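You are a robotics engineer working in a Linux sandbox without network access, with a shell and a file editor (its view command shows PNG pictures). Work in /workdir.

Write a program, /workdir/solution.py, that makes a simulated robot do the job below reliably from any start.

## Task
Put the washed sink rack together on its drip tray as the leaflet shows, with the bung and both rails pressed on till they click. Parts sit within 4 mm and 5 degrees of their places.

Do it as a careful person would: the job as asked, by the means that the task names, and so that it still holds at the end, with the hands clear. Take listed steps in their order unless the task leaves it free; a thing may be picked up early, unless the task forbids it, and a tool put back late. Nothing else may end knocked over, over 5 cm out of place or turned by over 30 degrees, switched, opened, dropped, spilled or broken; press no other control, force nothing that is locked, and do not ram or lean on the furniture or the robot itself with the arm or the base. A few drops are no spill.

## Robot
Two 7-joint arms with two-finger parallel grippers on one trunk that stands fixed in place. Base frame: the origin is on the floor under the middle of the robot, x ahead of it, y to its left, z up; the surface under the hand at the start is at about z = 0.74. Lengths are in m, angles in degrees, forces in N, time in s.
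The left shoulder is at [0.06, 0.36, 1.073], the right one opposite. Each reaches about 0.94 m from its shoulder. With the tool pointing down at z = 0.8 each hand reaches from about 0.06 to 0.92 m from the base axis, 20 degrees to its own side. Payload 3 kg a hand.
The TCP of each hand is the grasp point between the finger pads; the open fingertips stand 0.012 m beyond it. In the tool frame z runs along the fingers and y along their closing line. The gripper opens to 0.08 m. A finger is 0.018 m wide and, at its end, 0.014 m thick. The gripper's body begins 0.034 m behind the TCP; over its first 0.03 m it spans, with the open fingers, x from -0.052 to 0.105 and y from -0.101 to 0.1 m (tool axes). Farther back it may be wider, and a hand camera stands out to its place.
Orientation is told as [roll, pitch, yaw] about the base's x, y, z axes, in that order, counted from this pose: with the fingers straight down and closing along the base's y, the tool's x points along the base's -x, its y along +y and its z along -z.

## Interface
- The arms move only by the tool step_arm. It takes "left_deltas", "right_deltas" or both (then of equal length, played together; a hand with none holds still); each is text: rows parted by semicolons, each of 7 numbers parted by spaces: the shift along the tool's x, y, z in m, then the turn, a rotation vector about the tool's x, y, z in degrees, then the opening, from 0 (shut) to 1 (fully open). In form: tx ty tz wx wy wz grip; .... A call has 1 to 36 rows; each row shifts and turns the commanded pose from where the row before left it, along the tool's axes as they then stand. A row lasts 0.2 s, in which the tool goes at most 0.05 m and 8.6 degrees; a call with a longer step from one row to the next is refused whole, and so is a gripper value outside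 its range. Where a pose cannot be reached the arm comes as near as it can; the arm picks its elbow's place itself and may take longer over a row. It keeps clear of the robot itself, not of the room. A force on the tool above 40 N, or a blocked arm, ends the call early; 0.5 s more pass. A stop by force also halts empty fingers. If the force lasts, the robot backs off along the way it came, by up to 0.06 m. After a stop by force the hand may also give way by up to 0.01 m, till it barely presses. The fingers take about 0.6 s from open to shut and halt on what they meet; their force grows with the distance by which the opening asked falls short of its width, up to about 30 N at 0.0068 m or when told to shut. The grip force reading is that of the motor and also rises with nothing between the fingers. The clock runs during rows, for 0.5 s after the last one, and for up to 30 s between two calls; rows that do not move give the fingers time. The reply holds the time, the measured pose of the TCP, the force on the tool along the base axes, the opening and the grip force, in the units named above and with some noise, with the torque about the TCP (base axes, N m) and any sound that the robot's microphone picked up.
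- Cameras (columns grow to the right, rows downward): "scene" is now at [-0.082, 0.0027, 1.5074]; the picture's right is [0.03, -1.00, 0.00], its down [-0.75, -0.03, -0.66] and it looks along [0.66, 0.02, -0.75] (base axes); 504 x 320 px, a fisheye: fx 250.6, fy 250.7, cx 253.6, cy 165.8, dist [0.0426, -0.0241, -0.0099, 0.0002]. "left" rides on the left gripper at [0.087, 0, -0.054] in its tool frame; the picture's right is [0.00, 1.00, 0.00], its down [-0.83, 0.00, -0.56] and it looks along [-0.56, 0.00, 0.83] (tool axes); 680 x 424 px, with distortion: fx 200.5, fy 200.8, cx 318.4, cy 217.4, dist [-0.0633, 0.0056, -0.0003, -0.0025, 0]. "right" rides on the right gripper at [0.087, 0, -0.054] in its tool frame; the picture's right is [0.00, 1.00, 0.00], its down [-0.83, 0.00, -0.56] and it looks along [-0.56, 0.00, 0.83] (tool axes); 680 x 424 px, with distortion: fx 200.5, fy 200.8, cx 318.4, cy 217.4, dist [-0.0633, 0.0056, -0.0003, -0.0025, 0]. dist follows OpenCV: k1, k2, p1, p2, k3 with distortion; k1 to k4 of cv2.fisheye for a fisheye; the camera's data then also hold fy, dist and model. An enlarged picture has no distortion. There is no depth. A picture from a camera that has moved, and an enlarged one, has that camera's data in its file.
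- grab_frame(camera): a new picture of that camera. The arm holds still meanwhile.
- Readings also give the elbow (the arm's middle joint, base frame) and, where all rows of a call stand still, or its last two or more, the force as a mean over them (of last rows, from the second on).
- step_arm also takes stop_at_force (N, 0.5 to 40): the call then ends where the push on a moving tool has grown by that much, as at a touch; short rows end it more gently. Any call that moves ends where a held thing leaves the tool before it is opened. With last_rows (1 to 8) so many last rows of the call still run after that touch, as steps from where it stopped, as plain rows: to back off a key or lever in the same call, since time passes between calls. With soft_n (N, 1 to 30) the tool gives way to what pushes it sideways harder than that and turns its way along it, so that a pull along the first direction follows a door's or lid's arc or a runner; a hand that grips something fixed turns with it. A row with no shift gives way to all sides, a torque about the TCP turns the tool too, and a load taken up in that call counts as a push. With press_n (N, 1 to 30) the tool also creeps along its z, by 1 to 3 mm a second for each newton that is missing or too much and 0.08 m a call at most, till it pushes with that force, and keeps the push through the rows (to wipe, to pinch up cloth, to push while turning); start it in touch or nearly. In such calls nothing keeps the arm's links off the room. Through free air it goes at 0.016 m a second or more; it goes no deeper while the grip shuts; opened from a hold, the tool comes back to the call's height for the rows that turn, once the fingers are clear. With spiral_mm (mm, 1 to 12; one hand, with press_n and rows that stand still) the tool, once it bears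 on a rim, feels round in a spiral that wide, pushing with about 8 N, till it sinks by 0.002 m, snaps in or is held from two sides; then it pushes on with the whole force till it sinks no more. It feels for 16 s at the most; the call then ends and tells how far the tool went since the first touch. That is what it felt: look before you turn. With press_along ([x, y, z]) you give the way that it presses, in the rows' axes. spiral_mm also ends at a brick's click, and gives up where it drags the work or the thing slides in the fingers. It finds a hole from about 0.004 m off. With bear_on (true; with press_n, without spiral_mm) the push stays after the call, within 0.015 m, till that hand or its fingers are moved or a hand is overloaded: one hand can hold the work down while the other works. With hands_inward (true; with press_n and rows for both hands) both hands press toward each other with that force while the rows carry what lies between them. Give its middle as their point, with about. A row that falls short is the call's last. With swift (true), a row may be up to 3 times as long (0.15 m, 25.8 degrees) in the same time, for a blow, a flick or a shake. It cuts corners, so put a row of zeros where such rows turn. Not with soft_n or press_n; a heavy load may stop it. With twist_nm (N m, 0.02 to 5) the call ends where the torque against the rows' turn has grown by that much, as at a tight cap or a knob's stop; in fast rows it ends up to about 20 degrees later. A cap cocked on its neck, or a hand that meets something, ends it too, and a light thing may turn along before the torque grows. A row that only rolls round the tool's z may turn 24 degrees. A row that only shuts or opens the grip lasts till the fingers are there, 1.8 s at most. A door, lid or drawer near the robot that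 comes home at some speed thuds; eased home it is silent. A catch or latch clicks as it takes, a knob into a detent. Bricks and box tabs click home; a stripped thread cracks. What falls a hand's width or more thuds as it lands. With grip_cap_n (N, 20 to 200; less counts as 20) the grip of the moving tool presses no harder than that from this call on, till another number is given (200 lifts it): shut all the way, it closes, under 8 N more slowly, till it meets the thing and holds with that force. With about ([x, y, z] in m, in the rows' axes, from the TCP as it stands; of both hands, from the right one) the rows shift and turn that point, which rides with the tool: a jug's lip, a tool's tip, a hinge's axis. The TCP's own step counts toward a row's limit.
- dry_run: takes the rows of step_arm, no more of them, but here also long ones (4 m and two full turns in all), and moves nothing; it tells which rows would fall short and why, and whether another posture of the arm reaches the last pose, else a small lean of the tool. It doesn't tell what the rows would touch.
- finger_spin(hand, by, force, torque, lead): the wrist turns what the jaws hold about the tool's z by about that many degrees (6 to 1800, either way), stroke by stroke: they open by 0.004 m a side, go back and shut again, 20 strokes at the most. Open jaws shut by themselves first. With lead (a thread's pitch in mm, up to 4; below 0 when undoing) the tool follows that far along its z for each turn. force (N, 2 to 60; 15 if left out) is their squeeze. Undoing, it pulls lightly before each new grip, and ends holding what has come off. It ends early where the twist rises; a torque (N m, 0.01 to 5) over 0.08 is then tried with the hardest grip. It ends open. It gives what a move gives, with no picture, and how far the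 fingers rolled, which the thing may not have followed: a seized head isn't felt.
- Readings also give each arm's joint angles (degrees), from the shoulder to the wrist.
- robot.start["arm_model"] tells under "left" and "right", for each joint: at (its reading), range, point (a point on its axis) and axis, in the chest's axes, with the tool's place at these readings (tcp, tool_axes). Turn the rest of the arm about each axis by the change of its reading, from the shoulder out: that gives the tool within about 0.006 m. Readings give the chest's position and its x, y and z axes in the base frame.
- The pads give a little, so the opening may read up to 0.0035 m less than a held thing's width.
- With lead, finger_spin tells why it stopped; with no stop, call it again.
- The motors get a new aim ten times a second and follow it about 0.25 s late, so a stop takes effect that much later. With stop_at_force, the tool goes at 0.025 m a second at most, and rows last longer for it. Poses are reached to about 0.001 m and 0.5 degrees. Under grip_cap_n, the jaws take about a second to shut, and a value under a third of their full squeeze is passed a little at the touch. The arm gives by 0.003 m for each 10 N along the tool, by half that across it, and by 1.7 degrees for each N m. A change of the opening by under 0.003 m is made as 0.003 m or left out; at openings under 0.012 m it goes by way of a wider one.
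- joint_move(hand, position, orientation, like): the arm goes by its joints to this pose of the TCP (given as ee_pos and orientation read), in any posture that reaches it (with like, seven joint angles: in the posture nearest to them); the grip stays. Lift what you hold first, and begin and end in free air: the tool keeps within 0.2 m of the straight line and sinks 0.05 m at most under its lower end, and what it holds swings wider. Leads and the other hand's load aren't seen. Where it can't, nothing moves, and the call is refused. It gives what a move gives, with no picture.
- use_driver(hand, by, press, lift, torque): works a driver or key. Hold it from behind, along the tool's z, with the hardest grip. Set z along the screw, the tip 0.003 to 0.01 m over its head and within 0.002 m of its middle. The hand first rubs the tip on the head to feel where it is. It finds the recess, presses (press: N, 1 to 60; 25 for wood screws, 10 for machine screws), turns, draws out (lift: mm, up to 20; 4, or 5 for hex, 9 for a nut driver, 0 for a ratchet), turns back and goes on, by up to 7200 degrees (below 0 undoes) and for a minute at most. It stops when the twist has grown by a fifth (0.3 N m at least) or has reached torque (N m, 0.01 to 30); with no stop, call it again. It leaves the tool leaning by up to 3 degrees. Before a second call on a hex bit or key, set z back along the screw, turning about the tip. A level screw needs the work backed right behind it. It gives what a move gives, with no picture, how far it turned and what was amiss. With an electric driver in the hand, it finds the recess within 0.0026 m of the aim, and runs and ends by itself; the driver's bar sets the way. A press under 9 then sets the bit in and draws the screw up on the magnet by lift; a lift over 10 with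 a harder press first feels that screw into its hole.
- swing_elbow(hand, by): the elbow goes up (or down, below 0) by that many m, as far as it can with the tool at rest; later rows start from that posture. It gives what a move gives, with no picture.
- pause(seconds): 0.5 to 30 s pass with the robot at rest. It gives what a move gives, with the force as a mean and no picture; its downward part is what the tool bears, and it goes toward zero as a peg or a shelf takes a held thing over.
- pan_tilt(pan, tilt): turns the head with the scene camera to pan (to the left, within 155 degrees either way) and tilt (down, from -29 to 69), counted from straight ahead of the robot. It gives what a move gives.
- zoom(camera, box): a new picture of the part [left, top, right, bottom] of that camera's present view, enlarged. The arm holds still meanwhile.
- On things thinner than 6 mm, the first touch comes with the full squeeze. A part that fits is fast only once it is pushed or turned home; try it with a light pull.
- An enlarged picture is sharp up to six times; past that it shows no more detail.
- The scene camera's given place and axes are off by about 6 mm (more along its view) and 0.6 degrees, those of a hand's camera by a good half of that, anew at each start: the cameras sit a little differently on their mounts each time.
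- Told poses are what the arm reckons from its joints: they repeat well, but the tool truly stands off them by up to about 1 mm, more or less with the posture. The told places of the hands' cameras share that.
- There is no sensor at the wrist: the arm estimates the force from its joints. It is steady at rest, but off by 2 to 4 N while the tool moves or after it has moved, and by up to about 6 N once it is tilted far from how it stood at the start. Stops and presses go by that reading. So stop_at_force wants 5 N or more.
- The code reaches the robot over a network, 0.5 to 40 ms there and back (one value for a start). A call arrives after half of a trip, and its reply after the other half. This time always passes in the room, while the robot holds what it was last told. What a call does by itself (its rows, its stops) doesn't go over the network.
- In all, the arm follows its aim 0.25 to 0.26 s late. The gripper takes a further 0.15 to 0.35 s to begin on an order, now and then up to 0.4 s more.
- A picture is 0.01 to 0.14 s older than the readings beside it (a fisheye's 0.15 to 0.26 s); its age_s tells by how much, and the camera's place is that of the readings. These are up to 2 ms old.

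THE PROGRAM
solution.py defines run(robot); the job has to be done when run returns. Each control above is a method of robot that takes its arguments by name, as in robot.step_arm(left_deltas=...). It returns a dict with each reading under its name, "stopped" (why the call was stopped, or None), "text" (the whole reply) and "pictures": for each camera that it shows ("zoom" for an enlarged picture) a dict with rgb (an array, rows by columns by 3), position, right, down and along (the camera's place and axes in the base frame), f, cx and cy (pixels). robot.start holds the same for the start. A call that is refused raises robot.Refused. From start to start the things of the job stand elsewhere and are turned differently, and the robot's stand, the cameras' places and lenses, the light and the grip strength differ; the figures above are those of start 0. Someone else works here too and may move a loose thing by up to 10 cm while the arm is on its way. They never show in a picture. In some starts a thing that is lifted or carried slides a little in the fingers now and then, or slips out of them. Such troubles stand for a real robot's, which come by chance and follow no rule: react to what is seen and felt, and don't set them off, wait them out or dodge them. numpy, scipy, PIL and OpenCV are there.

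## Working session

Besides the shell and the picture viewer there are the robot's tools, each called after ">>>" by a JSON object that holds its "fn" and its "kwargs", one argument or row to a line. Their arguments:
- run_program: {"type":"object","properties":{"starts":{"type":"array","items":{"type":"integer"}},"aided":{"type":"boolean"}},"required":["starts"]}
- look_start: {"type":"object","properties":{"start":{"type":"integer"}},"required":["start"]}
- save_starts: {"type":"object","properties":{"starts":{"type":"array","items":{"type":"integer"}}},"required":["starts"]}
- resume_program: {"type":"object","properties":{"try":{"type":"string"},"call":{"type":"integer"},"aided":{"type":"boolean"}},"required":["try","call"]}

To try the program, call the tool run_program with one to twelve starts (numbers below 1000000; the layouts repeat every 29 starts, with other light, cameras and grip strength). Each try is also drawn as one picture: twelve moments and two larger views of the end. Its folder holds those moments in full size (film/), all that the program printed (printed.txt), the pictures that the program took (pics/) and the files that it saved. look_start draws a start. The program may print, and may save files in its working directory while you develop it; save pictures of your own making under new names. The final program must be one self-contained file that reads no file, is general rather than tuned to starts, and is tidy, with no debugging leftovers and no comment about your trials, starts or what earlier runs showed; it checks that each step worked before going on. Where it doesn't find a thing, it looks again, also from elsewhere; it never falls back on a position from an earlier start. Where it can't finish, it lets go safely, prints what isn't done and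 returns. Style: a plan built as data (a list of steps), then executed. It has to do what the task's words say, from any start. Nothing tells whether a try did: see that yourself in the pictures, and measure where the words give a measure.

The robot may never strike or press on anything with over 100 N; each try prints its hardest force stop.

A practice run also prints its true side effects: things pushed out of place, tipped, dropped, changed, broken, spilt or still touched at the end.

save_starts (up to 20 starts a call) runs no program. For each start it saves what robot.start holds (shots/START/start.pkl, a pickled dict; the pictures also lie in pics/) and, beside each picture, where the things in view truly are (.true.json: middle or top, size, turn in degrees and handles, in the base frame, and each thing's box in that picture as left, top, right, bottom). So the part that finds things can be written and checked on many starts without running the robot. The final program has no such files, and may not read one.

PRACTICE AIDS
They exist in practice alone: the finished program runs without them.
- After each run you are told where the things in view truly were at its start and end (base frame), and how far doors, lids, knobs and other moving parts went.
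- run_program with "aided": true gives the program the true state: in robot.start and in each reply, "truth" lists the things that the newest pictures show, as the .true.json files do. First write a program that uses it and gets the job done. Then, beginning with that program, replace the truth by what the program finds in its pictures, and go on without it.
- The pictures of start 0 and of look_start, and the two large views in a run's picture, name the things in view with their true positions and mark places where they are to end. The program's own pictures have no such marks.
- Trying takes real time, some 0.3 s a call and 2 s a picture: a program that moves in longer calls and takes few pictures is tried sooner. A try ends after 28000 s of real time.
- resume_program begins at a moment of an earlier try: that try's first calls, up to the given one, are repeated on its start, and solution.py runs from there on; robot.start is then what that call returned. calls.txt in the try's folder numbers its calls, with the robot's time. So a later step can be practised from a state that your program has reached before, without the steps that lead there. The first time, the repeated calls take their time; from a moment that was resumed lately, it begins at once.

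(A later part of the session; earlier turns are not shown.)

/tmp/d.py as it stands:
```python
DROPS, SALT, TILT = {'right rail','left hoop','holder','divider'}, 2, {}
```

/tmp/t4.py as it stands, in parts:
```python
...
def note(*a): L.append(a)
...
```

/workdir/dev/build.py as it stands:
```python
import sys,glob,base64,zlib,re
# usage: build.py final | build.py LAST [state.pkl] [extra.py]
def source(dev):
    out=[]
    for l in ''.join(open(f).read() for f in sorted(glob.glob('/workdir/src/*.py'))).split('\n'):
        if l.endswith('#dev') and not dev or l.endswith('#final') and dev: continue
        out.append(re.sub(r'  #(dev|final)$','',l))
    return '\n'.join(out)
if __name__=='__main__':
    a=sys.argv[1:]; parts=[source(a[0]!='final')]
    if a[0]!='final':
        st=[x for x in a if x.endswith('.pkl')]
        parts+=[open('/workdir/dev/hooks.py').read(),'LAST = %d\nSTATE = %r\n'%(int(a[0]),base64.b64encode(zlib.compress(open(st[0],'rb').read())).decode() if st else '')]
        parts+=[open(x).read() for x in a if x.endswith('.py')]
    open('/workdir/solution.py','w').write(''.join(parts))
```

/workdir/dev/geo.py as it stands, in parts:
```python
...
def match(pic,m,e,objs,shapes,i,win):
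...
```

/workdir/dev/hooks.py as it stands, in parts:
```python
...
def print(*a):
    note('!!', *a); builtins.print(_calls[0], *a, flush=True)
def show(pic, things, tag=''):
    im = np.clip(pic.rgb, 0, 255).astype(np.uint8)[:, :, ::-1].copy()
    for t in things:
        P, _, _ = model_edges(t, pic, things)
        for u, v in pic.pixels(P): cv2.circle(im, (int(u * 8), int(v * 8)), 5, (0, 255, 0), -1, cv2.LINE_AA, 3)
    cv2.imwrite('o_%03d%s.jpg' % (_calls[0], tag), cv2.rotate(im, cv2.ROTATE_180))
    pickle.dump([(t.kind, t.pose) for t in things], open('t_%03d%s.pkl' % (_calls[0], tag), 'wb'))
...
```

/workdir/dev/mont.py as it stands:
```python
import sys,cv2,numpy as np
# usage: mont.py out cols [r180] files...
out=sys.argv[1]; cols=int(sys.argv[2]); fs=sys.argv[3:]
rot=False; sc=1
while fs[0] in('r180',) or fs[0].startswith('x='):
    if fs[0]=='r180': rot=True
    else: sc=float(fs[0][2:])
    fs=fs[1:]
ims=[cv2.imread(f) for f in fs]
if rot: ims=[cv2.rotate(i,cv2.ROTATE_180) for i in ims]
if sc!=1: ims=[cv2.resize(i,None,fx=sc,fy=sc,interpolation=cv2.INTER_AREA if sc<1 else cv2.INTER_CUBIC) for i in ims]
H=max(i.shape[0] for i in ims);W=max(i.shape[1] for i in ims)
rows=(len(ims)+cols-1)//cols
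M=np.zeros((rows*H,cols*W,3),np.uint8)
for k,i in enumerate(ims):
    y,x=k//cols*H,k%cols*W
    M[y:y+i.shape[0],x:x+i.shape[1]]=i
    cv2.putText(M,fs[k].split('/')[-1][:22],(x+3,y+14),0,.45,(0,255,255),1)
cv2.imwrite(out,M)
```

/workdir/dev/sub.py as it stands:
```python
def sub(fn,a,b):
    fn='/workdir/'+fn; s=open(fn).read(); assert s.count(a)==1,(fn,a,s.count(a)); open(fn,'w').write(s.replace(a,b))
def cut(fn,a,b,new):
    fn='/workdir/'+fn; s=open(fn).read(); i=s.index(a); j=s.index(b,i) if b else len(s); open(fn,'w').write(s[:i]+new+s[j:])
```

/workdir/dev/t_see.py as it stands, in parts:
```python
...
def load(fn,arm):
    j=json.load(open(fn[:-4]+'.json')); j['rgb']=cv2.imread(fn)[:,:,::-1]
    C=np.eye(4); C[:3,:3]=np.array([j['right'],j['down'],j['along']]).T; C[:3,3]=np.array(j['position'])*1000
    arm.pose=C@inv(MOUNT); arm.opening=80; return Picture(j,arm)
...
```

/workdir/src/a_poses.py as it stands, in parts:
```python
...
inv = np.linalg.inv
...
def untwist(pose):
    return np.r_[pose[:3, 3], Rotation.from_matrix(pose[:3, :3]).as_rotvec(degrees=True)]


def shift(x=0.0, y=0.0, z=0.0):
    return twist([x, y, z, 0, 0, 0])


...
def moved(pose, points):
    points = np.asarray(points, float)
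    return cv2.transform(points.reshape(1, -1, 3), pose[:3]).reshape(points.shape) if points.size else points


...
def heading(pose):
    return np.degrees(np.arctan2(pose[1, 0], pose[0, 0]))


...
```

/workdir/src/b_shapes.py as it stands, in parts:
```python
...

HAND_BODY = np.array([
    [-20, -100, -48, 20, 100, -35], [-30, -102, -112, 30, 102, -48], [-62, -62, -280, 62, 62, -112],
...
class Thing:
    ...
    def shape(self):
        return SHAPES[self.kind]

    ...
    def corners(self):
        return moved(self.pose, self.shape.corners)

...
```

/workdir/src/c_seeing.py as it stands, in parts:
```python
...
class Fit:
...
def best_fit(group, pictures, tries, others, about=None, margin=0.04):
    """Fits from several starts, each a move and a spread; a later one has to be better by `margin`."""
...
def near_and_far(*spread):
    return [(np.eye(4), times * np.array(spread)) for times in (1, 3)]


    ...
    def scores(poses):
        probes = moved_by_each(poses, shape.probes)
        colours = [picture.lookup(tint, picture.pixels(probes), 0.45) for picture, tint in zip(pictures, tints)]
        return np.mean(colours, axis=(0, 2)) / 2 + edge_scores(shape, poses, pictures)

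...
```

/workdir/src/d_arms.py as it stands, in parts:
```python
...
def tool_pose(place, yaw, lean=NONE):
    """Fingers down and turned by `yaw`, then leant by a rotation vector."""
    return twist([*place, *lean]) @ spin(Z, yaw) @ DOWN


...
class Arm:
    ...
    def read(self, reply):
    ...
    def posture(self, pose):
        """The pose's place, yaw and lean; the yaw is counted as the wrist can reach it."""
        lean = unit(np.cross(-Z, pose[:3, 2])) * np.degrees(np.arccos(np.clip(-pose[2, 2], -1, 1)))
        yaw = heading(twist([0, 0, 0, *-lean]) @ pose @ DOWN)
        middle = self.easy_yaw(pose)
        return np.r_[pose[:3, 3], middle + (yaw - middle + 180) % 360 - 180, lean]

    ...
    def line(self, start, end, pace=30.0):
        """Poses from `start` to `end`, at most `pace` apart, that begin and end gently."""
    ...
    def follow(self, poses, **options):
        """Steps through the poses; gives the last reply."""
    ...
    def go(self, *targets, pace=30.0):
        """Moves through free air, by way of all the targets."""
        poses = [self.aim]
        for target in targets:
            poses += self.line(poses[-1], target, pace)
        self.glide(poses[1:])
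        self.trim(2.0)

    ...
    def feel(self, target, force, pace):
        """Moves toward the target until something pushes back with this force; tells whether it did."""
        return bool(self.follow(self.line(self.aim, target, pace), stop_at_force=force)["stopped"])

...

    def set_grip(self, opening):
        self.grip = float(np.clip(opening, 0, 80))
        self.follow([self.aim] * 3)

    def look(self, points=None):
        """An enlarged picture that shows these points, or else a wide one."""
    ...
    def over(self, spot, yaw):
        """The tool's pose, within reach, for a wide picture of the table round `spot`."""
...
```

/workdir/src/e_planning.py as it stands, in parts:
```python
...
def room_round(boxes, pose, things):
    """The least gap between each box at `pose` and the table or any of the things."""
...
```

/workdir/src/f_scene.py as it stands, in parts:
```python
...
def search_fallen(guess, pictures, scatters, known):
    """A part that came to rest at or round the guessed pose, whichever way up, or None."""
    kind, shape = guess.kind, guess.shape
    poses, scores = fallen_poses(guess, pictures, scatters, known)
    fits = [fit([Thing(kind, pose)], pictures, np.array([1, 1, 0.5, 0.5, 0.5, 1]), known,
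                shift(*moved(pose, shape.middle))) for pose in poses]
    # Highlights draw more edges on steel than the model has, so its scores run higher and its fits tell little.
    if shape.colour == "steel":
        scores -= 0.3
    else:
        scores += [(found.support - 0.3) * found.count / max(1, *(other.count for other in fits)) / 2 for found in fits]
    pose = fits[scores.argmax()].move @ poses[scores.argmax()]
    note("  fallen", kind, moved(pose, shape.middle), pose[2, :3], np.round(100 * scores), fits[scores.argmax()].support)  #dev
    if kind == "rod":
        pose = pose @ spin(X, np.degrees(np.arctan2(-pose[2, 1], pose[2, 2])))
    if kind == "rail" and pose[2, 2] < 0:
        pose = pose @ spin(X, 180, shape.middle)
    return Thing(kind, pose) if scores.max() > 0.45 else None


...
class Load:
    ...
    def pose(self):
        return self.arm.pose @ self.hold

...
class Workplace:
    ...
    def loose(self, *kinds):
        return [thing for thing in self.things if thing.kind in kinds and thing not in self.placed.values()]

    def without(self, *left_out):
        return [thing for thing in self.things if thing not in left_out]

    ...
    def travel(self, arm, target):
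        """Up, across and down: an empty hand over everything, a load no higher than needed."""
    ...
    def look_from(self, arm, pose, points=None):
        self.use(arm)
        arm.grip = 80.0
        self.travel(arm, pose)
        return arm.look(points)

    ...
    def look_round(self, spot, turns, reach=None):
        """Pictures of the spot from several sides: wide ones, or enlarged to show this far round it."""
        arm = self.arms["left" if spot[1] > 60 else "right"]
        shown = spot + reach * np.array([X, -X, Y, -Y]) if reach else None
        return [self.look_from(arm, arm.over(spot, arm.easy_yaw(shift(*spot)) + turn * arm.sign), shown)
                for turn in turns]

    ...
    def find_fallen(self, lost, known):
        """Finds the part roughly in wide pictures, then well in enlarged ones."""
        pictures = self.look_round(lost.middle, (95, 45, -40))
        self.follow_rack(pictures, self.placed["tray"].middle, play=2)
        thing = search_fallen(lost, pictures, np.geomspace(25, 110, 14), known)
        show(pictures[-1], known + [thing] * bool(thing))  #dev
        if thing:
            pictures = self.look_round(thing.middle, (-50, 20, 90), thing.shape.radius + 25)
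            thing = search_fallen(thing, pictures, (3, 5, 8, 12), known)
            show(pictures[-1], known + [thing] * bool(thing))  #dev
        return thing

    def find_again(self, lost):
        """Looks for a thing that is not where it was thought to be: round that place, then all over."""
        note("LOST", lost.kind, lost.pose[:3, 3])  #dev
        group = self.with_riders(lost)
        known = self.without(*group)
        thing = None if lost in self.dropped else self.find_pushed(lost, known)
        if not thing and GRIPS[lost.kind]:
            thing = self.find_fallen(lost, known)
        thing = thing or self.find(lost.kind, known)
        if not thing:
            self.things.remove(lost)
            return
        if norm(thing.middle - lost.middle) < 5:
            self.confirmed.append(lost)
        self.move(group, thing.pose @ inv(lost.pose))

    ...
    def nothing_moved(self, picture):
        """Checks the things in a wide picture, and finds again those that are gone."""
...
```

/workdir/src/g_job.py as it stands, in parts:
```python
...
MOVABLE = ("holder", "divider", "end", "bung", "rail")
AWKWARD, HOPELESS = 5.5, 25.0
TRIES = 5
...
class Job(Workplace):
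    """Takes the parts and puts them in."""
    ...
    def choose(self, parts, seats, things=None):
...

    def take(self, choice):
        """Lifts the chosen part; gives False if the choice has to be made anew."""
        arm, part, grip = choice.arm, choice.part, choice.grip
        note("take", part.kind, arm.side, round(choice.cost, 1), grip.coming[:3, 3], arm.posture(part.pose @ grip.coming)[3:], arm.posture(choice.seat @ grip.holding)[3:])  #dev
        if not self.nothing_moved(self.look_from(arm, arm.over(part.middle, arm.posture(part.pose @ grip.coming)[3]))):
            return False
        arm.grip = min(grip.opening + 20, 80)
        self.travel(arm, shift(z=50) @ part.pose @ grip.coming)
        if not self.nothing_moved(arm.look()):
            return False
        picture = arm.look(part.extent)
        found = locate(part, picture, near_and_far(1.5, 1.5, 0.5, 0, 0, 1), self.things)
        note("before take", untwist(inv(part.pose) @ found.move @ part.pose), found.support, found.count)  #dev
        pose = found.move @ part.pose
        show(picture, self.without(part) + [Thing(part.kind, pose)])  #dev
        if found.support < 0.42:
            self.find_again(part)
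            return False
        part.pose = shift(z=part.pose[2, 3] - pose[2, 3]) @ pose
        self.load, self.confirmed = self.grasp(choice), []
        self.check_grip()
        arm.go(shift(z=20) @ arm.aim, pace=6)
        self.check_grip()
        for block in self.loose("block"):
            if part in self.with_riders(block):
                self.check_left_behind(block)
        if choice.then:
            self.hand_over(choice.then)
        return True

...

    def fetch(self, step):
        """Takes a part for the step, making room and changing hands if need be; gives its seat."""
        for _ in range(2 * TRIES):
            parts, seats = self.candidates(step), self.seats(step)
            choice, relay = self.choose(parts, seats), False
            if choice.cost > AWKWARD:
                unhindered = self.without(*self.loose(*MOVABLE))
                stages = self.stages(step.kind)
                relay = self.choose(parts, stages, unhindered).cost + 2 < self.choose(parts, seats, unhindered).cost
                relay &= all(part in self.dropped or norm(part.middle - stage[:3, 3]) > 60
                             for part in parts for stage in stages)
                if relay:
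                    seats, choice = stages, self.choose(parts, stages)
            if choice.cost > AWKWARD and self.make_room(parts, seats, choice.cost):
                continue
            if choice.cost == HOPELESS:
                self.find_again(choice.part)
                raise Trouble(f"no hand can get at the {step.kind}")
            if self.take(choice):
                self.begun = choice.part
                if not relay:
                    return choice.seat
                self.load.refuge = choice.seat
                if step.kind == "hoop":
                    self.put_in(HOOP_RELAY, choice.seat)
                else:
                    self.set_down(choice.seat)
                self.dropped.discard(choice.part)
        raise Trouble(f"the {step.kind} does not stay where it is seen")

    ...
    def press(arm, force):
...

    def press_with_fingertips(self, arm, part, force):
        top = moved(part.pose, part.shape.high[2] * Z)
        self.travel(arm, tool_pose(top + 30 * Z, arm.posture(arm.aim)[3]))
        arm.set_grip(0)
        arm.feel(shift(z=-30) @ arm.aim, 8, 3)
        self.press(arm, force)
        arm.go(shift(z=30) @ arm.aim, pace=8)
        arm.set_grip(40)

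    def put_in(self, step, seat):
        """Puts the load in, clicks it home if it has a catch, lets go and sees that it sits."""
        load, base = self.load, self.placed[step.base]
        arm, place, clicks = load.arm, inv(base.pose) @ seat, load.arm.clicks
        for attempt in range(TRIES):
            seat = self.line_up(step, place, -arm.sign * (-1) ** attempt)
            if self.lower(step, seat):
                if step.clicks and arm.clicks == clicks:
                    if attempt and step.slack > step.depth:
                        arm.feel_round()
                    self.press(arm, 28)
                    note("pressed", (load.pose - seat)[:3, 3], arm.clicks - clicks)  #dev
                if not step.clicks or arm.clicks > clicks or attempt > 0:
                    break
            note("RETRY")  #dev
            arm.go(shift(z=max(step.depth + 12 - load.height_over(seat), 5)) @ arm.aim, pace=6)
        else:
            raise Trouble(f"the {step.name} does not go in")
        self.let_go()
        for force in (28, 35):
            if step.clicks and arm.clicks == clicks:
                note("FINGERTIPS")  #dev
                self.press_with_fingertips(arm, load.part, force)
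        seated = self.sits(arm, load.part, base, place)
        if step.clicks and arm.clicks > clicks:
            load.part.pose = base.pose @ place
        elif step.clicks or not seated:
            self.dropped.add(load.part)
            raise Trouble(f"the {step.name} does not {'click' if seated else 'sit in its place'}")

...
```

View /tmp/m.png

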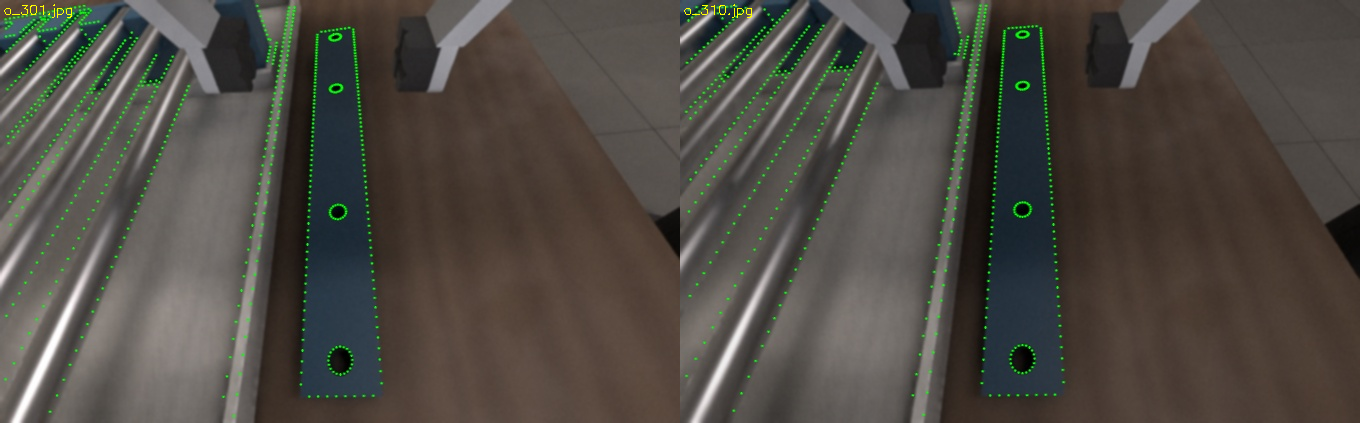

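```bash
cd /workdir && python3 - <<'E'
import re,glob,collections
D=collections.defaultdict(list)
for f in sorted(glob.glob('/workdir/runs/02[4-7]_*/notes.txt')):
    for l in open(f):
        m=re.match(r'\d+ take (\w+) (\w+) ([\d.]+)',l)
        if m and float(m[3])>2.5: D[m[1]].append('%s:%s'%(f.split('start')[1].split('/')[0],m[3]))
for k,v in D.items(): print(k,' '.join(v))
E
cat > /tmp/x.py <<'E'

def _try(job, step):
    part = job.loose('rail')[0]; arm = job.arms['left']
    for force, way in ((5, -15), (3, 8), (8, -8)):
        top = moved(part.pose, 14 * Z); arm.grip = 80
        job.travel(arm, tool_pose(top + 40 * Z, 0 - 90)); arm.set_grip(0)
        arm.go(shift(z=-20) @ arm.aim)
        arm.feel(shift(z=-15) @ arm.aim, 5, 2)
        print('touch', arm.pose[:3, 3] - top, arm.force)
        arm.follow(arm.line(arm.aim, shift(x=way) @ arm.aim, 3), press_n=force); print('slid', arm.pose[:3, 3] - top, arm.force)
        arm.aim = arm.pose
        arm.go(shift(z=50) @ arm.aim, pace=10); arm.set_grip(60)
        pic = arm.look(part.extent); f = best_fit([part], [pic], near_and_far(3, 3, 0.4, 0, 0, 1.5), job.things)
        print('moved', moved(f.move, top) - top, heading(f.move), f.support); part.pose = f.move @ part.pose
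Job.do = _try
E
ls runs/036_start12/state_11*; python3 dev/build.py 12 runs/036_start12/state_11_call296.pkl /tmp/x.py
```

```text
hoop 10:3.0 10:3.2 12:3.0 14:3.1 14:4.3 41:3.0 43:3.0 43:4.2
end 12:2.8 13:4.9 15:2.7 16:3.1 17:3.0 18:4.9 19:2.7 41:2.8 42:4.9 44:2.7 45:3.2 46:2.9
rail 12:5.1 15:3.3 17:5.3 30:3.0 41:8.2 44:3.4 46:5.3
rod 13:2.7 13:2.9 5:3.1 5:2.6 5:2.6 5:2.7 19:2.6 19:2.8 19:3.5 5:2.6 5:2.6 30:2.6 30:2.8 30:3.1 34:2.6 34:2.6 42:2.8 42:3.0
runs/036_start12/state_11_call296.pkl
runs/036_start12/state_11_call305.pkl
runs/036_start12/state_11_call313.pkl
runs/036_start12/state_11_call318.pkl
runs/036_start12/state_11_call323.pkl
```

>>> {"fn": "resume_program", "kwargs": {
  "try": "036_start12",
  "call": 296,
  "aided": true
}}

```text
start 12: the program ran to its end; ended at 613 s after 26 calls; force stops 0; side effects: none; picture: runs/037_start12/film.png
truly, at the start (base frame, m): rack end middle [0.776, -0.137, 0.77], turned -92.0 degrees; rack end middle [0.778, -0.182, 0.77], turned 89.0 degrees; rack rod middle [0.567, 0.453, 0.759], turned -177.0 degrees; rack rod middle [0.599, 0.455, 0.759], turned -177.0 degrees; rack rod middle [0.631, 0.456, 0.759], turned -177.0 degrees; rack rod middle [0.663, 0.458, 0.759], turned -177.0 degrees; rack rod middle [0.694, 0.459, 0.759], turned -177.0 degrees; rack rod middle [0.726, 0.461, 0.759], turned -177.0 degrees; rack rod middle [0.758, 0.462, 0.759], turned -177.0 degrees; plate hoop middle [0.917, -0.266, 0.778], turned -104.0 degrees; plate hoop middle [0.907, -0.305, 0.778], turned -104.0 degrees; chopstick holder middle [0.756, -0.246, 0.785], turned -83.0 degrees; cross divider middle [0.605, -0.291, 0.792], turned -49.0 degrees; drain bung middle [0.633, -0.159, 0.752],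 turned -64.0 degrees; clamp rail middle [0.549, 0.179, 0.747], turned 1.0 degrees; clamp rail middle [0.633, 0.098, 0.747], turned 0.0 degrees
truly, at the end (base frame, m): rack end middle [0.773, 0.02, 0.774], turned -90.0 degrees; rack end middle [0.775, 0.25, 0.774], turned 90.0 degrees; rack rod middle [0.852, 0.134, 0.788], turned 0.0 degrees; rack rod middle [0.826, 0.135, 0.788], turned 0.0 degrees; rack rod middle [0.8, 0.135, 0.788], turned 0.0 degrees; rack rod middle [0.774, 0.135, 0.788], turned 0.0 degrees; rack rod middle [0.748, 0.135, 0.788], turned 0.0 degrees; rack rod middle [0.722, 0.135, 0.788], turned 0.0 degrees; rack rod middle [0.696, 0.135, 0.788], turned 0.0 degrees; plate hoop middle [0.917, -0.266, 0.778], turned -104.0 degrees; plate hoop middle [0.907, -0.305, 0.778], turned -104.0 degrees; chopstick holder middle [0.679, -0.43, 0.785], turned -83.0 degrees; cross divider middle [0.605, -0.291, 0.792], turned -49.0 degrees; drain bung middle [0.714, -0.036, 0.76], turned 6.0 degrees; clamp rail middle [0.775, 0.25, 0.801], turned 90.0 degrees; clamp rail middle [0.62, 0.098, 0.747], turned -1.0 degrees
300 touch [-0.7 -0.1 13.6] [-0.9 -2.5  3. ]
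301 slid [-15.3  -0.   13.5] [-0.3 -3.4  4.5]
305 moved [-6.9  1.5  1.2] -0.43207275258803995 0.8731494078343972
309 touch [ 0.7 -0.5 12.1] [-0.1 -1.   3.3]
310 slid [ 8.4  0.1 12.4] [-0.6 -2.   3.2]
313 moved [0.9 0.  0.1] -0.031726276115610165 0.9343312169011683
317 touch [-0.4 -0.7 12.2] [-1.9 -1.   0.9]
318 slid [-6.2 -0.6 12.2] [ 1.7 -0.7  9.5]
322 moved [-5.6  0.6 -0. ] 0.024280752385007754 0.9348758972952074
322 real 25 placed 11
```

```bash
cd /workdir && python3 - <<'E'
exec(open('/workdir/dev/sub.py').read())
sub('src/g_job.py','''    def take(self, choice):
        """Lifts the chosen part; gives False if the choice has to be made anew."""
''','''    def still_there(self, arm, part, grip):
        """Takes a wide look at the part's place and tells whether all is as it was."""
        return self.nothing_moved(self.look_from(arm, arm.over(part.middle, arm.posture(part.pose @ grip.coming)[3])))

    def take(self, choice):
        """Lifts the chosen part; gives False if the choice has to be made anew."""
''')
sub('src/g_job.py','''        if not self.nothing_moved(self.look_from(arm, arm.over(part.middle, arm.posture(part.pose @ grip.coming)[3]))):
''','''        if not self.still_there(arm, part, grip):
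''')
sub('src/g_job.py','''    def fetch(self, step):''','''    def touch_top(self, arm, part, tool):
        """Sets the shut fingertips on the part, with the hand turned like `tool` and straight above it."""
        rise = part.corners[:, 2].max() - moved(tool, FINGERTIPS * Z)[2]
        self.travel(arm, shift(z=rise + 18) @ tool)
        arm.set_grip(0)
        arm.feel(shift(z=-30) @ arm.aim, 8, 3)

    def slide_clear(self, rail, seats, cost):
        """Slides a rail that leaves no room for a finger beside it, if that helps; tells whether it does."""
        others = self.without(rail)
        slid = [Thing("rail", rail.pose @ shift(x, y)) for y in (14, -14, 0) for x in (0, 25, -25)]
        slid = [thing for thing in slid if room_round(thing.shape.boxes, shift(z=5) @ thing.pose, others).min() > 4]
        choice = self.choose(slid or [rail], seats, others)
        note("slide", cost, choice.cost, (choice.part.pose - rail.pose)[:3, 3])  #dev
        if choice.cost > cost - 1.5:
            return False
        arm, move = choice.arm, choice.part.pose @ inv(rail.pose)
        if self.still_there(arm, rail, choice.grip):
            self.touch_top(arm, rail, rail.pose @ choice.grip.coming)
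            arm.wipe(move @ arm.aim, 10)
            self.lift_off(arm)
            rail.pose = move @ rail.pose
            found = best_fit([rail], [arm.look(rail.corners)], near_and_far(2, 2, 0.4, 0, 0, 1), self.things)
            note("slid", untwist(inv(rail.pose) @ found.move @ rail.pose), found.support)  #dev
            if found.support > 0.5:
                rail.pose = shift(z=-found.move[2, 3]) @ found.move @ rail.pose
        return True

    @staticmethod
    def lift_off(arm):
        arm.go(shift(z=40) @ arm.aim, pace=8)
        arm.set_grip(50)

    def fetch(self, step):''')
sub('src/g_job.py','''            choice, relay = self.choose(parts, seats), False
''','''            choice, relay = self.choose(parts, seats), False
            if step.kind == "rail" and choice.cost > TIGHT and choice.part not in self.dropped:
                if self.slide_clear(choice.part, seats, choice.cost):
                    continue
''')
sub('src/g_job.py','''AWKWARD, HOPELESS = 5.5, 25.0''','''TIGHT, AWKWARD, HOPELESS = 3.0, 5.5, 25.0''')
cut('src/g_job.py','''    def press_with_fingertips(self''','''    def put_in(self''','')
sub('src/g_job.py','''                self.press_with_fingertips(arm, load.part, force)
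''','''                self.touch_top(arm, load.part, tool_pose(load.part.middle, arm.posture(arm.aim)[3]))
                self.press(arm, force)
                self.lift_off(arm)
''')
sub('src/d_arms.py','''    def set_grip(self, opening):''','''    def wipe(self, target, force):
        """Moves toward the target while pressing with this force."""
        self.follow(self.line(self.aim, target, 3), press_n=force)
        self.aim = self.pose

    def set_grip(self, opening):''')
sub('src/b_shapes.py','''HAND_BODY = np.array([''','''FINGERTIPS = 12.0
HAND_BODY = np.array([''')
E
grep -n -A3 'def put_in' src/g_job.py | head; for s in 2 6; do echo == $s; awk '/== left hoop/{f=1} f' runs/036_start$s/notes.txt | grep 'take\|LOST\|fallen\|search\|!!' | cut -c1-120 | head -14; done; python3 dev/build.py 12 runs/036_start12/state_11_call296.pkl
```

```text
389:    def put_in(self, step, seat):
390-        """Puts the load in, clicks it home if it has a catch, lets go and sees that it sits."""
391-        load, base = self.load, self.placed[step.base]
392-        arm, place, clicks = load.arm, inv(base.pose) @ seat, load.arm.clicks
== 2
344 take hoop right 0.9 [ 0.6  0.  61. ] [18.8  2.6 -7.6  0. ] [ 0.5  0.1 -8.   0. ]
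351 before take [ 0.   0.1  0.  -0.  -0.  -0. ] 0.74 137
359 !! left hoop: let fall on purpose
361 LOST hoop [ 840.7 -288.4  744. ]
367   fallen hoop [ 841.3 -288.7  777.8] [ 0. -0.  1.] [34. 25. 25. 24. 24. 24.] 0.63
380 search hoop [803.2 -35.  743. ] 91 1.28 0.78 68
380 LOST hoop [803.2 -35.  743. ]
386   fallen hoop [825.2 -46.7 760.9] [-0.  -1.   0.1] [31. 30. 29. 29. 28. 27.] 0.26
398 search hoop [810.3 -39.1 743. ] 90 1.1 0.6 14
398 search hoop [826.6  -5.8 743. ] 0 0.96 0.46 46
398 search hoop [741.1 -38.8 743. ] -85 0.59 0.11 13
398 search hoop [1032.6  -52.5  743. ] -92 0.95 0.47 113
398 !! left hoop: no hand can get at the hoop
399 LOST hoop [1032.6  -52.5  743. ]
== 6
319 take hoop right 0.9 [-0.6  0.  61. ] [156.5  -3.2  -7.3   0. ] [180.   0.  -8.   0.]
328 before take [-0.   0.2  0.  -0.  -0.   0.1] 0.79 126
336 !! left hoop: let fall on purpose
338 LOST hoop [ 797.8 -113.7  744. ]
344   fallen hoop [807.2 -99.3 753.2] [0.  1.  0.2] [44. 43. 43. 42. 42. 42.] 0.3
356 search hoop [706.1  -9.1 743. ] -5 0.19 0.19 87
356 search hoop [736.5 -24.9 743. ] -88 0.07 0.07 17
356 search hoop [849.9 -32.9 743. ] -90 0.0 0.0 0
356 search hoop [974.6 -86.5 743. ] -1 0.81 0.52 339
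356 LOST hoop [974.6 -86.5 743. ]
362   fallen hoop [809.5 -89.9 760.2] [ 0.  1. -0.] [37. 35. 34. 33. 33. 33.] 0.3
374 search hoop [732.6 -24.5 743. ] -79 0.24 0.24 22
374 search hoop [798.9 -36.9 743. ] 84 0.2 0.0 0
374 search hoop [974.9 -86.2 743. ] -2 0.78 0.52 345
```

>>> {"fn": "resume_program", "kwargs": {
  "try": "036_start12",
  "call": 296,
  "aided": true
}}

```text
start 12: the program ran to its end; ended at 681 s after 31 calls; force stops 0; side effects: none; picture: runs/038_start12/film.png
truly, at the start (base frame, m): rack end middle [0.776, -0.137, 0.77], turned -92.0 degrees; rack end middle [0.778, -0.182, 0.77], turned 89.0 degrees; rack rod middle [0.567, 0.453, 0.759], turned -177.0 degrees; rack rod middle [0.599, 0.455, 0.759], turned -177.0 degrees; rack rod middle [0.631, 0.456, 0.759], turned -177.0 degrees; rack rod middle [0.663, 0.458, 0.759], turned -177.0 degrees; rack rod middle [0.694, 0.459, 0.759], turned -177.0 degrees; rack rod middle [0.726, 0.461, 0.759], turned -177.0 degrees; rack rod middle [0.758, 0.462, 0.759], turned -177.0 degrees; plate hoop middle [0.917, -0.266, 0.778], turned -104.0 degrees; plate hoop middle [0.907, -0.305, 0.778], turned -104.0 degrees; chopstick holder middle [0.756, -0.246, 0.785], turned -83.0 degrees; cross divider middle [0.605, -0.291, 0.792], turned -49.0 degrees; drain bung middle [0.633, -0.159, 0.752], turned -64.0 degrees; clamp rail middle [0.549, 0.179, 0.747], turned 1.0 degrees; clamp rail middle [0.633, 0.098, 0.747], turned 0.0 degrees
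truly, at the end (base frame, m): rack end middle [0.773, 0.02, 0.774], turned -90.0 degrees; rack end middle [0.775, 0.25, 0.774], turned 90.0 degrees; rack rod middle [0.852, 0.134, 0.788], turned 0.0 degrees; rack rod middle [0.827, 0.134, 0.788], turned 0.0 degrees; rack rod middle [0.801, 0.134, 0.788], turned 0.0 degrees; rack rod middle [0.774, 0.134, 0.788], turned 0.0 degrees; rack rod middle [0.748, 0.134, 0.788], turned 0.0 degrees; rack rod middle [0.722, 0.135, 0.788], turned 0.0 degrees; rack rod middle [0.697, 0.135, 0.788], turned 0.0 degrees; plate hoop middle [0.917, -0.266, 0.778], turned -104.0 degrees; plate hoop middle [0.907, -0.305, 0.778], turned -104.0 degrees; chopstick holder middle [0.679, -0.43, 0.785], turned -83.0 degrees; cross divider middle [0.605, -0.291, 0.792], turned -49.0 degrees; drain bung middle [0.713, -0.036, 0.76], turned 6.0 degrees; clamp rail middle [0.775, 0.25, 0.801], turned 90.0 degrees; clamp rail middle [0.773, 0.02, 0.801], turned -90.0 degrees
327 real 139 placed 12
```

```bash
cd /workdir && grep 'slid\|take' runs/038_start12/notes.txt | cut -c1-120; python3 - <<'E'
exec(open('/workdir/dev/sub.py').read())
sub('src/f_scene.py','''    """A part that came to rest at or round the guessed pose, whichever way up, or None."""''','''    """The best match for a part that came to rest at or round the guessed pose, whichever way up, and its score."""''')
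sub('src/f_scene.py','''    return Thing(kind, pose) if scores.max() > 0.45 else None''','''    return Thing(kind, pose), scores.max()''')
cut('src/f_scene.py','''        thing = search_fallen(lost, pictures''','''    def find_again''','''        thing, _ = search_fallen(lost, pictures, np.geomspace(25, 110, 14), known)
        show(pictures[-1], known + [thing])  #dev
        pictures = self.look_round(thing.middle, (-50, 20, 90), thing.shape.radius + 25)
        thing, score = search_fallen(thing, pictures, (3, 5, 8, 12), known)
        show(pictures[-1], known + [thing])  #dev
        return thing if score > 0.42 else None

''')
E
echo "DROPS, SALT, TILT = {'left hoop','right hoop','holder','divider'}, 2, {}" > /tmp/d.py; ls runs/036_start{2,6}/state_12*| head -8;  python3 dev/build.py 16 runs/036_start2/state_12_call344.pkl dev/x_droptest.py /tmp/d.py
```

```text
296 slide 7.97 4.08 [-14.1 -24.9  -0. ]
306 slid [ 1.4 -2.4  1.1 -0.   0.  -0.8] 0.94
306 slide 4.08 3.31 [-14.4 -24.7   0. ]
306 take rail left 4.1 [-10.    1.5  17.9] [-91.   -0.1  -8.    0. ] [-180.5   -0.    -0.     0. ]
311 before take [ 1.5  0.   0.6 -0.   0.  -0. ] 0.92 228
runs/036_start2/state_12_call344.pkl
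runs/036_start2/state_12_call380.pkl
runs/036_start2/state_12_call399.pkl
runs/036_start2/state_12_call428.pkl
runs/036_start2/state_12_call448.pkl
runs/036_start6/state_12_call319.pkl
runs/036_start6/state_12_call356.pkl
runs/036_start6/state_12_call375.pkl
```

>>> {"fn": "resume_program", "kwargs": {
  "try": "036_start2",
  "call": 344,
  "aided": true
}}

```text
start 2: the program ran to its end; ended at 1232 s after 225 calls; force stops 0; side effects: none; picture: runs/039_start2/film.png
truly, at the start (base frame, m): rack end middle [0.776, -0.121, 0.77], turned -98.0 degrees; rack end middle [0.858, -0.207, 0.77], turned 86.0 degrees; rack rod middle [0.693, 0.475, 0.759], turned 169.0 degrees; rack rod middle [0.725, 0.469, 0.759], turned 169.0 degrees; rack rod middle [0.756, 0.463, 0.759], turned 169.0 degrees; rack rod middle [0.788, 0.457, 0.759], turned 169.0 degrees; rack rod middle [0.819, 0.451, 0.759], turned 169.0 degrees; rack rod middle [0.851, 0.445, 0.759], turned 169.0 degrees; rack rod middle [0.882, 0.439, 0.759], turned 169.0 degrees; plate hoop middle [0.841, -0.287, 0.778], turned -71.0 degrees; plate hoop middle [0.854, -0.325, 0.778], turned -71.0 degrees; chopstick holder middle [0.699, -0.202, 0.785], turned -96.0 degrees; cross divider middle [0.575, -0.262, 0.792], turned -68.0 degrees; drain bung middle [0.562, -0.188, 0.752], turned -115.0 degrees; clamp rail middle [0.6, 0.2, 0.747], turned -4.0 degrees; clamp rail middle [0.598, -0.044, 0.747], turned 14.0 degrees
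truly, at the end (base frame, m): rack end middle [0.778, 0.012, 0.774], turned -90.0 degrees; rack end middle [0.776, 0.242, 0.774], turned 91.0 degrees; rack rod middle [0.854, 0.127, 0.788], turned 1.0 degrees; rack rod middle [0.829, 0.127, 0.788], turned 1.0 degrees; rack rod middle [0.803, 0.127, 0.788], turned 1.0 degrees; rack rod middle [0.777, 0.126, 0.788], turned 1.0 degrees; rack rod middle [0.751, 0.126, 0.788], turned 1.0 degrees; rack rod middle [0.725, 0.126, 0.788], turned 1.0 degrees; rack rod middle [0.698, 0.126, 0.788], turned 1.0 degrees; plate hoop middle [0.776, 0.242, 0.828], turned -90.0 degrees; plate hoop middle [0.966, -0.162, 0.774], turned -73.0 degrees; chopstick holder middle [0.699, -0.202, 0.785], turned -96.0 degrees; cross divider middle [0.575, -0.262, 0.792], turned -68.0 degrees; drain bung middle [0.719, -0.045, 0.759], turned 25.0 degrees; clamp rail middle [0.778, 0.012, 0.801], turned -89.0 degrees; clamp rail middle [0.776, 0.242, 0.801], turned 91.0 degrees
359 left hoop: let fall on purpose
430 right hoop: let fall on purpose
496 right hoop: no hand can get at the hoop
521 right hoop: no hand can get at the hoop
556 right hoop: no hand can get at the hoop
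569 right hoop: no hand can get at the hoop
569 Traceback (most recent call last):
  File "solution.py", line 2071, in run
    _dump(job, i); note('==', PLAN[i].name); job.do(PLAN[i])
                                             ~~~~~~^^^^^^^^^
  File "solution.py", line 2102, in _drop_do
    try: _do(job, step)
         ~~~^^^^^^^^^^^
  File "solution.py", line 1991, in do
    raise Trouble(f"the {step.name} failed {TRIES} times")
<run_path>.Trouble: the right hoop failed 5 times

569 real 469 placed 13
```

```bash
cd /workdir && awk '/== right hoop/{f=1} f' runs/039_start2/notes.txt | grep 'take\|LOST\|fallen\|!!\|heard' | cut -c1-120 | head -12; python3 - <<'E'
import glob,json
last=None
for f in sorted(glob.glob('/workdir/runs/039_start2/pics/*.true.json')):
    h=[(t['centre'],t['tilt'],t['yaw']) for t in json.load(open(f))['things'] if t['name']=='plate hoop' and t['centre'][1]<0]
    if h and h!=last: print(f[-20:],h); last=h
E
ls runs/039_start2/film | head -20
```

```text
416 take hoop right 0.9 [ 0.6  0.  61. ] [18.8  2.6 -7.6  0. ] [ 0.5  0.1 -8.   0. ]
422 before take [-0.  -0.  -0.   0.  -0.  -0.1] 0.79 136
429    heard: thud
430 !! right hoop: let fall on purpose
432 LOST hoop [ 822.8 -206.6  744. ]
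439   fallen hoop [828.4 -56.  755.9] [ 0.  -1.   0.3] [35. 34. 34. 34. 34. 34.] 0.32
445   fallen hoop [824.8 -47.9 760. ] [-0.  -1.   0.1] [40. 39. 39. 38. 38. 38.] 0.22
466 LOST hoop [707.5  93.2 743. ]
473   fallen hoop [682.2  73.3 778. ] [ 0.   0.3 -1. ] [31. 29. 28. 28. 27. 27.] 0.33
480   fallen hoop [674.5  68.5 778.8] [-0.   0.2 -1. ] [39. 37. 37. 36. 35. 35.] 0.25
496 !! right hoop: no hand can get at the hoop
497 LOST hoop [1028.5  -52.7  743. ]
00_0s.png
01_49s.png
02_87s.png
03_132s.png
04_209s.png
05_296s.png
06_368s.png
07_512s.png
08_715s.png
09_951s.png
10_1058s.png
11_1232s.png
```

```bash
cd /workdir && python3 - <<'E'
import cv2
a=cv2.imread('runs/039_start2/film/11_1232s.png'); print(a.shape)
E
python3 dev/mont.py /tmp/m.png 2 runs/039_start2/film/09_951s.png runs/039_start2/o_439.jpg; ls runs/039_start2/ | grep -v '^[opt]_\|state'
```

```text
(400, 640, 3)
calls.txt
film
film.png
notes.txt
pics
printed.txt
replies.txt
solution.py
track.txt
```

View /tmp/m.png

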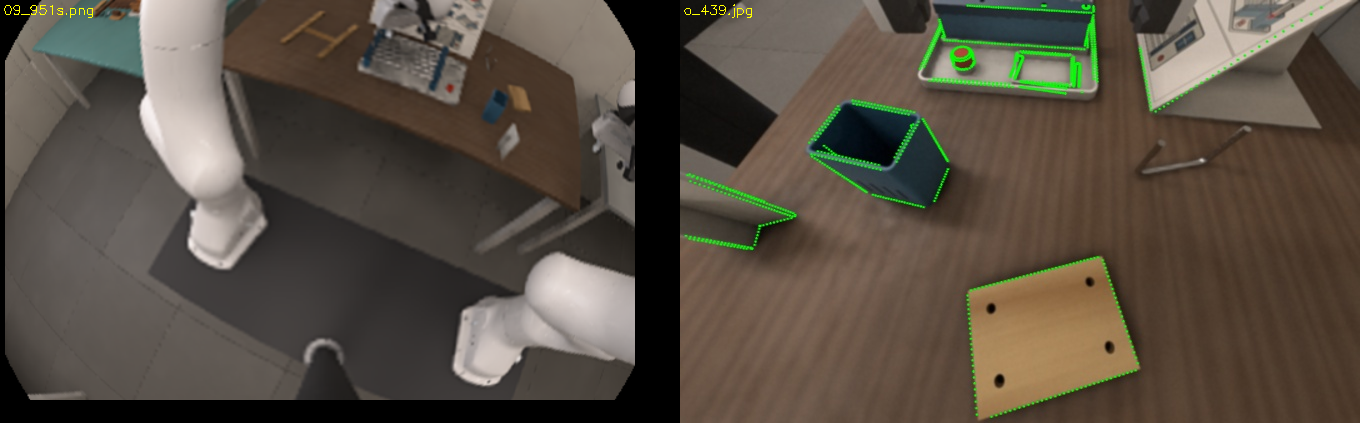

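```bash
cd /workdir && wc -l src/*.py && cat dev/build.py && ls runs | tail -20
```

```text
  111 src/a_poses.py
  277 src/b_shapes.py
  462 src/c_seeing.py
  177 src/d_arms.py
  181 src/e_planning.py
  316 src/f_scene.py
  493 src/g_job.py
 2017 total
import sys,glob,base64,zlib,re
# usage: build.py final | build.py LAST [state.pkl] [extra.py]
def source(dev):
    out=[]
    for l in ''.join(open(f).read() for f in sorted(glob.glob('/workdir/src/*.py'))).split('\n'):
        if l.endswith('#dev') and not dev or l.endswith('#final') and dev: continue
        out.append(re.sub(r'  #(dev|final)$','',l))
    return '\n'.join(out)
if __name__=='__main__':
    a=sys.argv[1:]; parts=[source(a[0]!='final')]
    if a[0]!='final':
        st=[x for x in a if x.endswith('.pkl')]
        parts+=[open('/workdir/dev/hooks.py').read(),'LAST = %d\nSTATE = %r\n'%(int(a[0]),base64.b64encode(zlib.compress(open(st[0],'rb').read())).decode() if st else '')]
        parts+=[open(x).read() for x in a if x.endswith('.py')]
    open('/workdir/solution.py','w').write(''.join(parts))
032_start18
032_start7
033_start0
033_start1
033_start10
033_start3
034_start0
034_start1
034_start4
035_start12
035_start2
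035_start6
035_start8
036_start12
036_start2
036_start6
036_start8
037_start12
038_start12
039_start2
```

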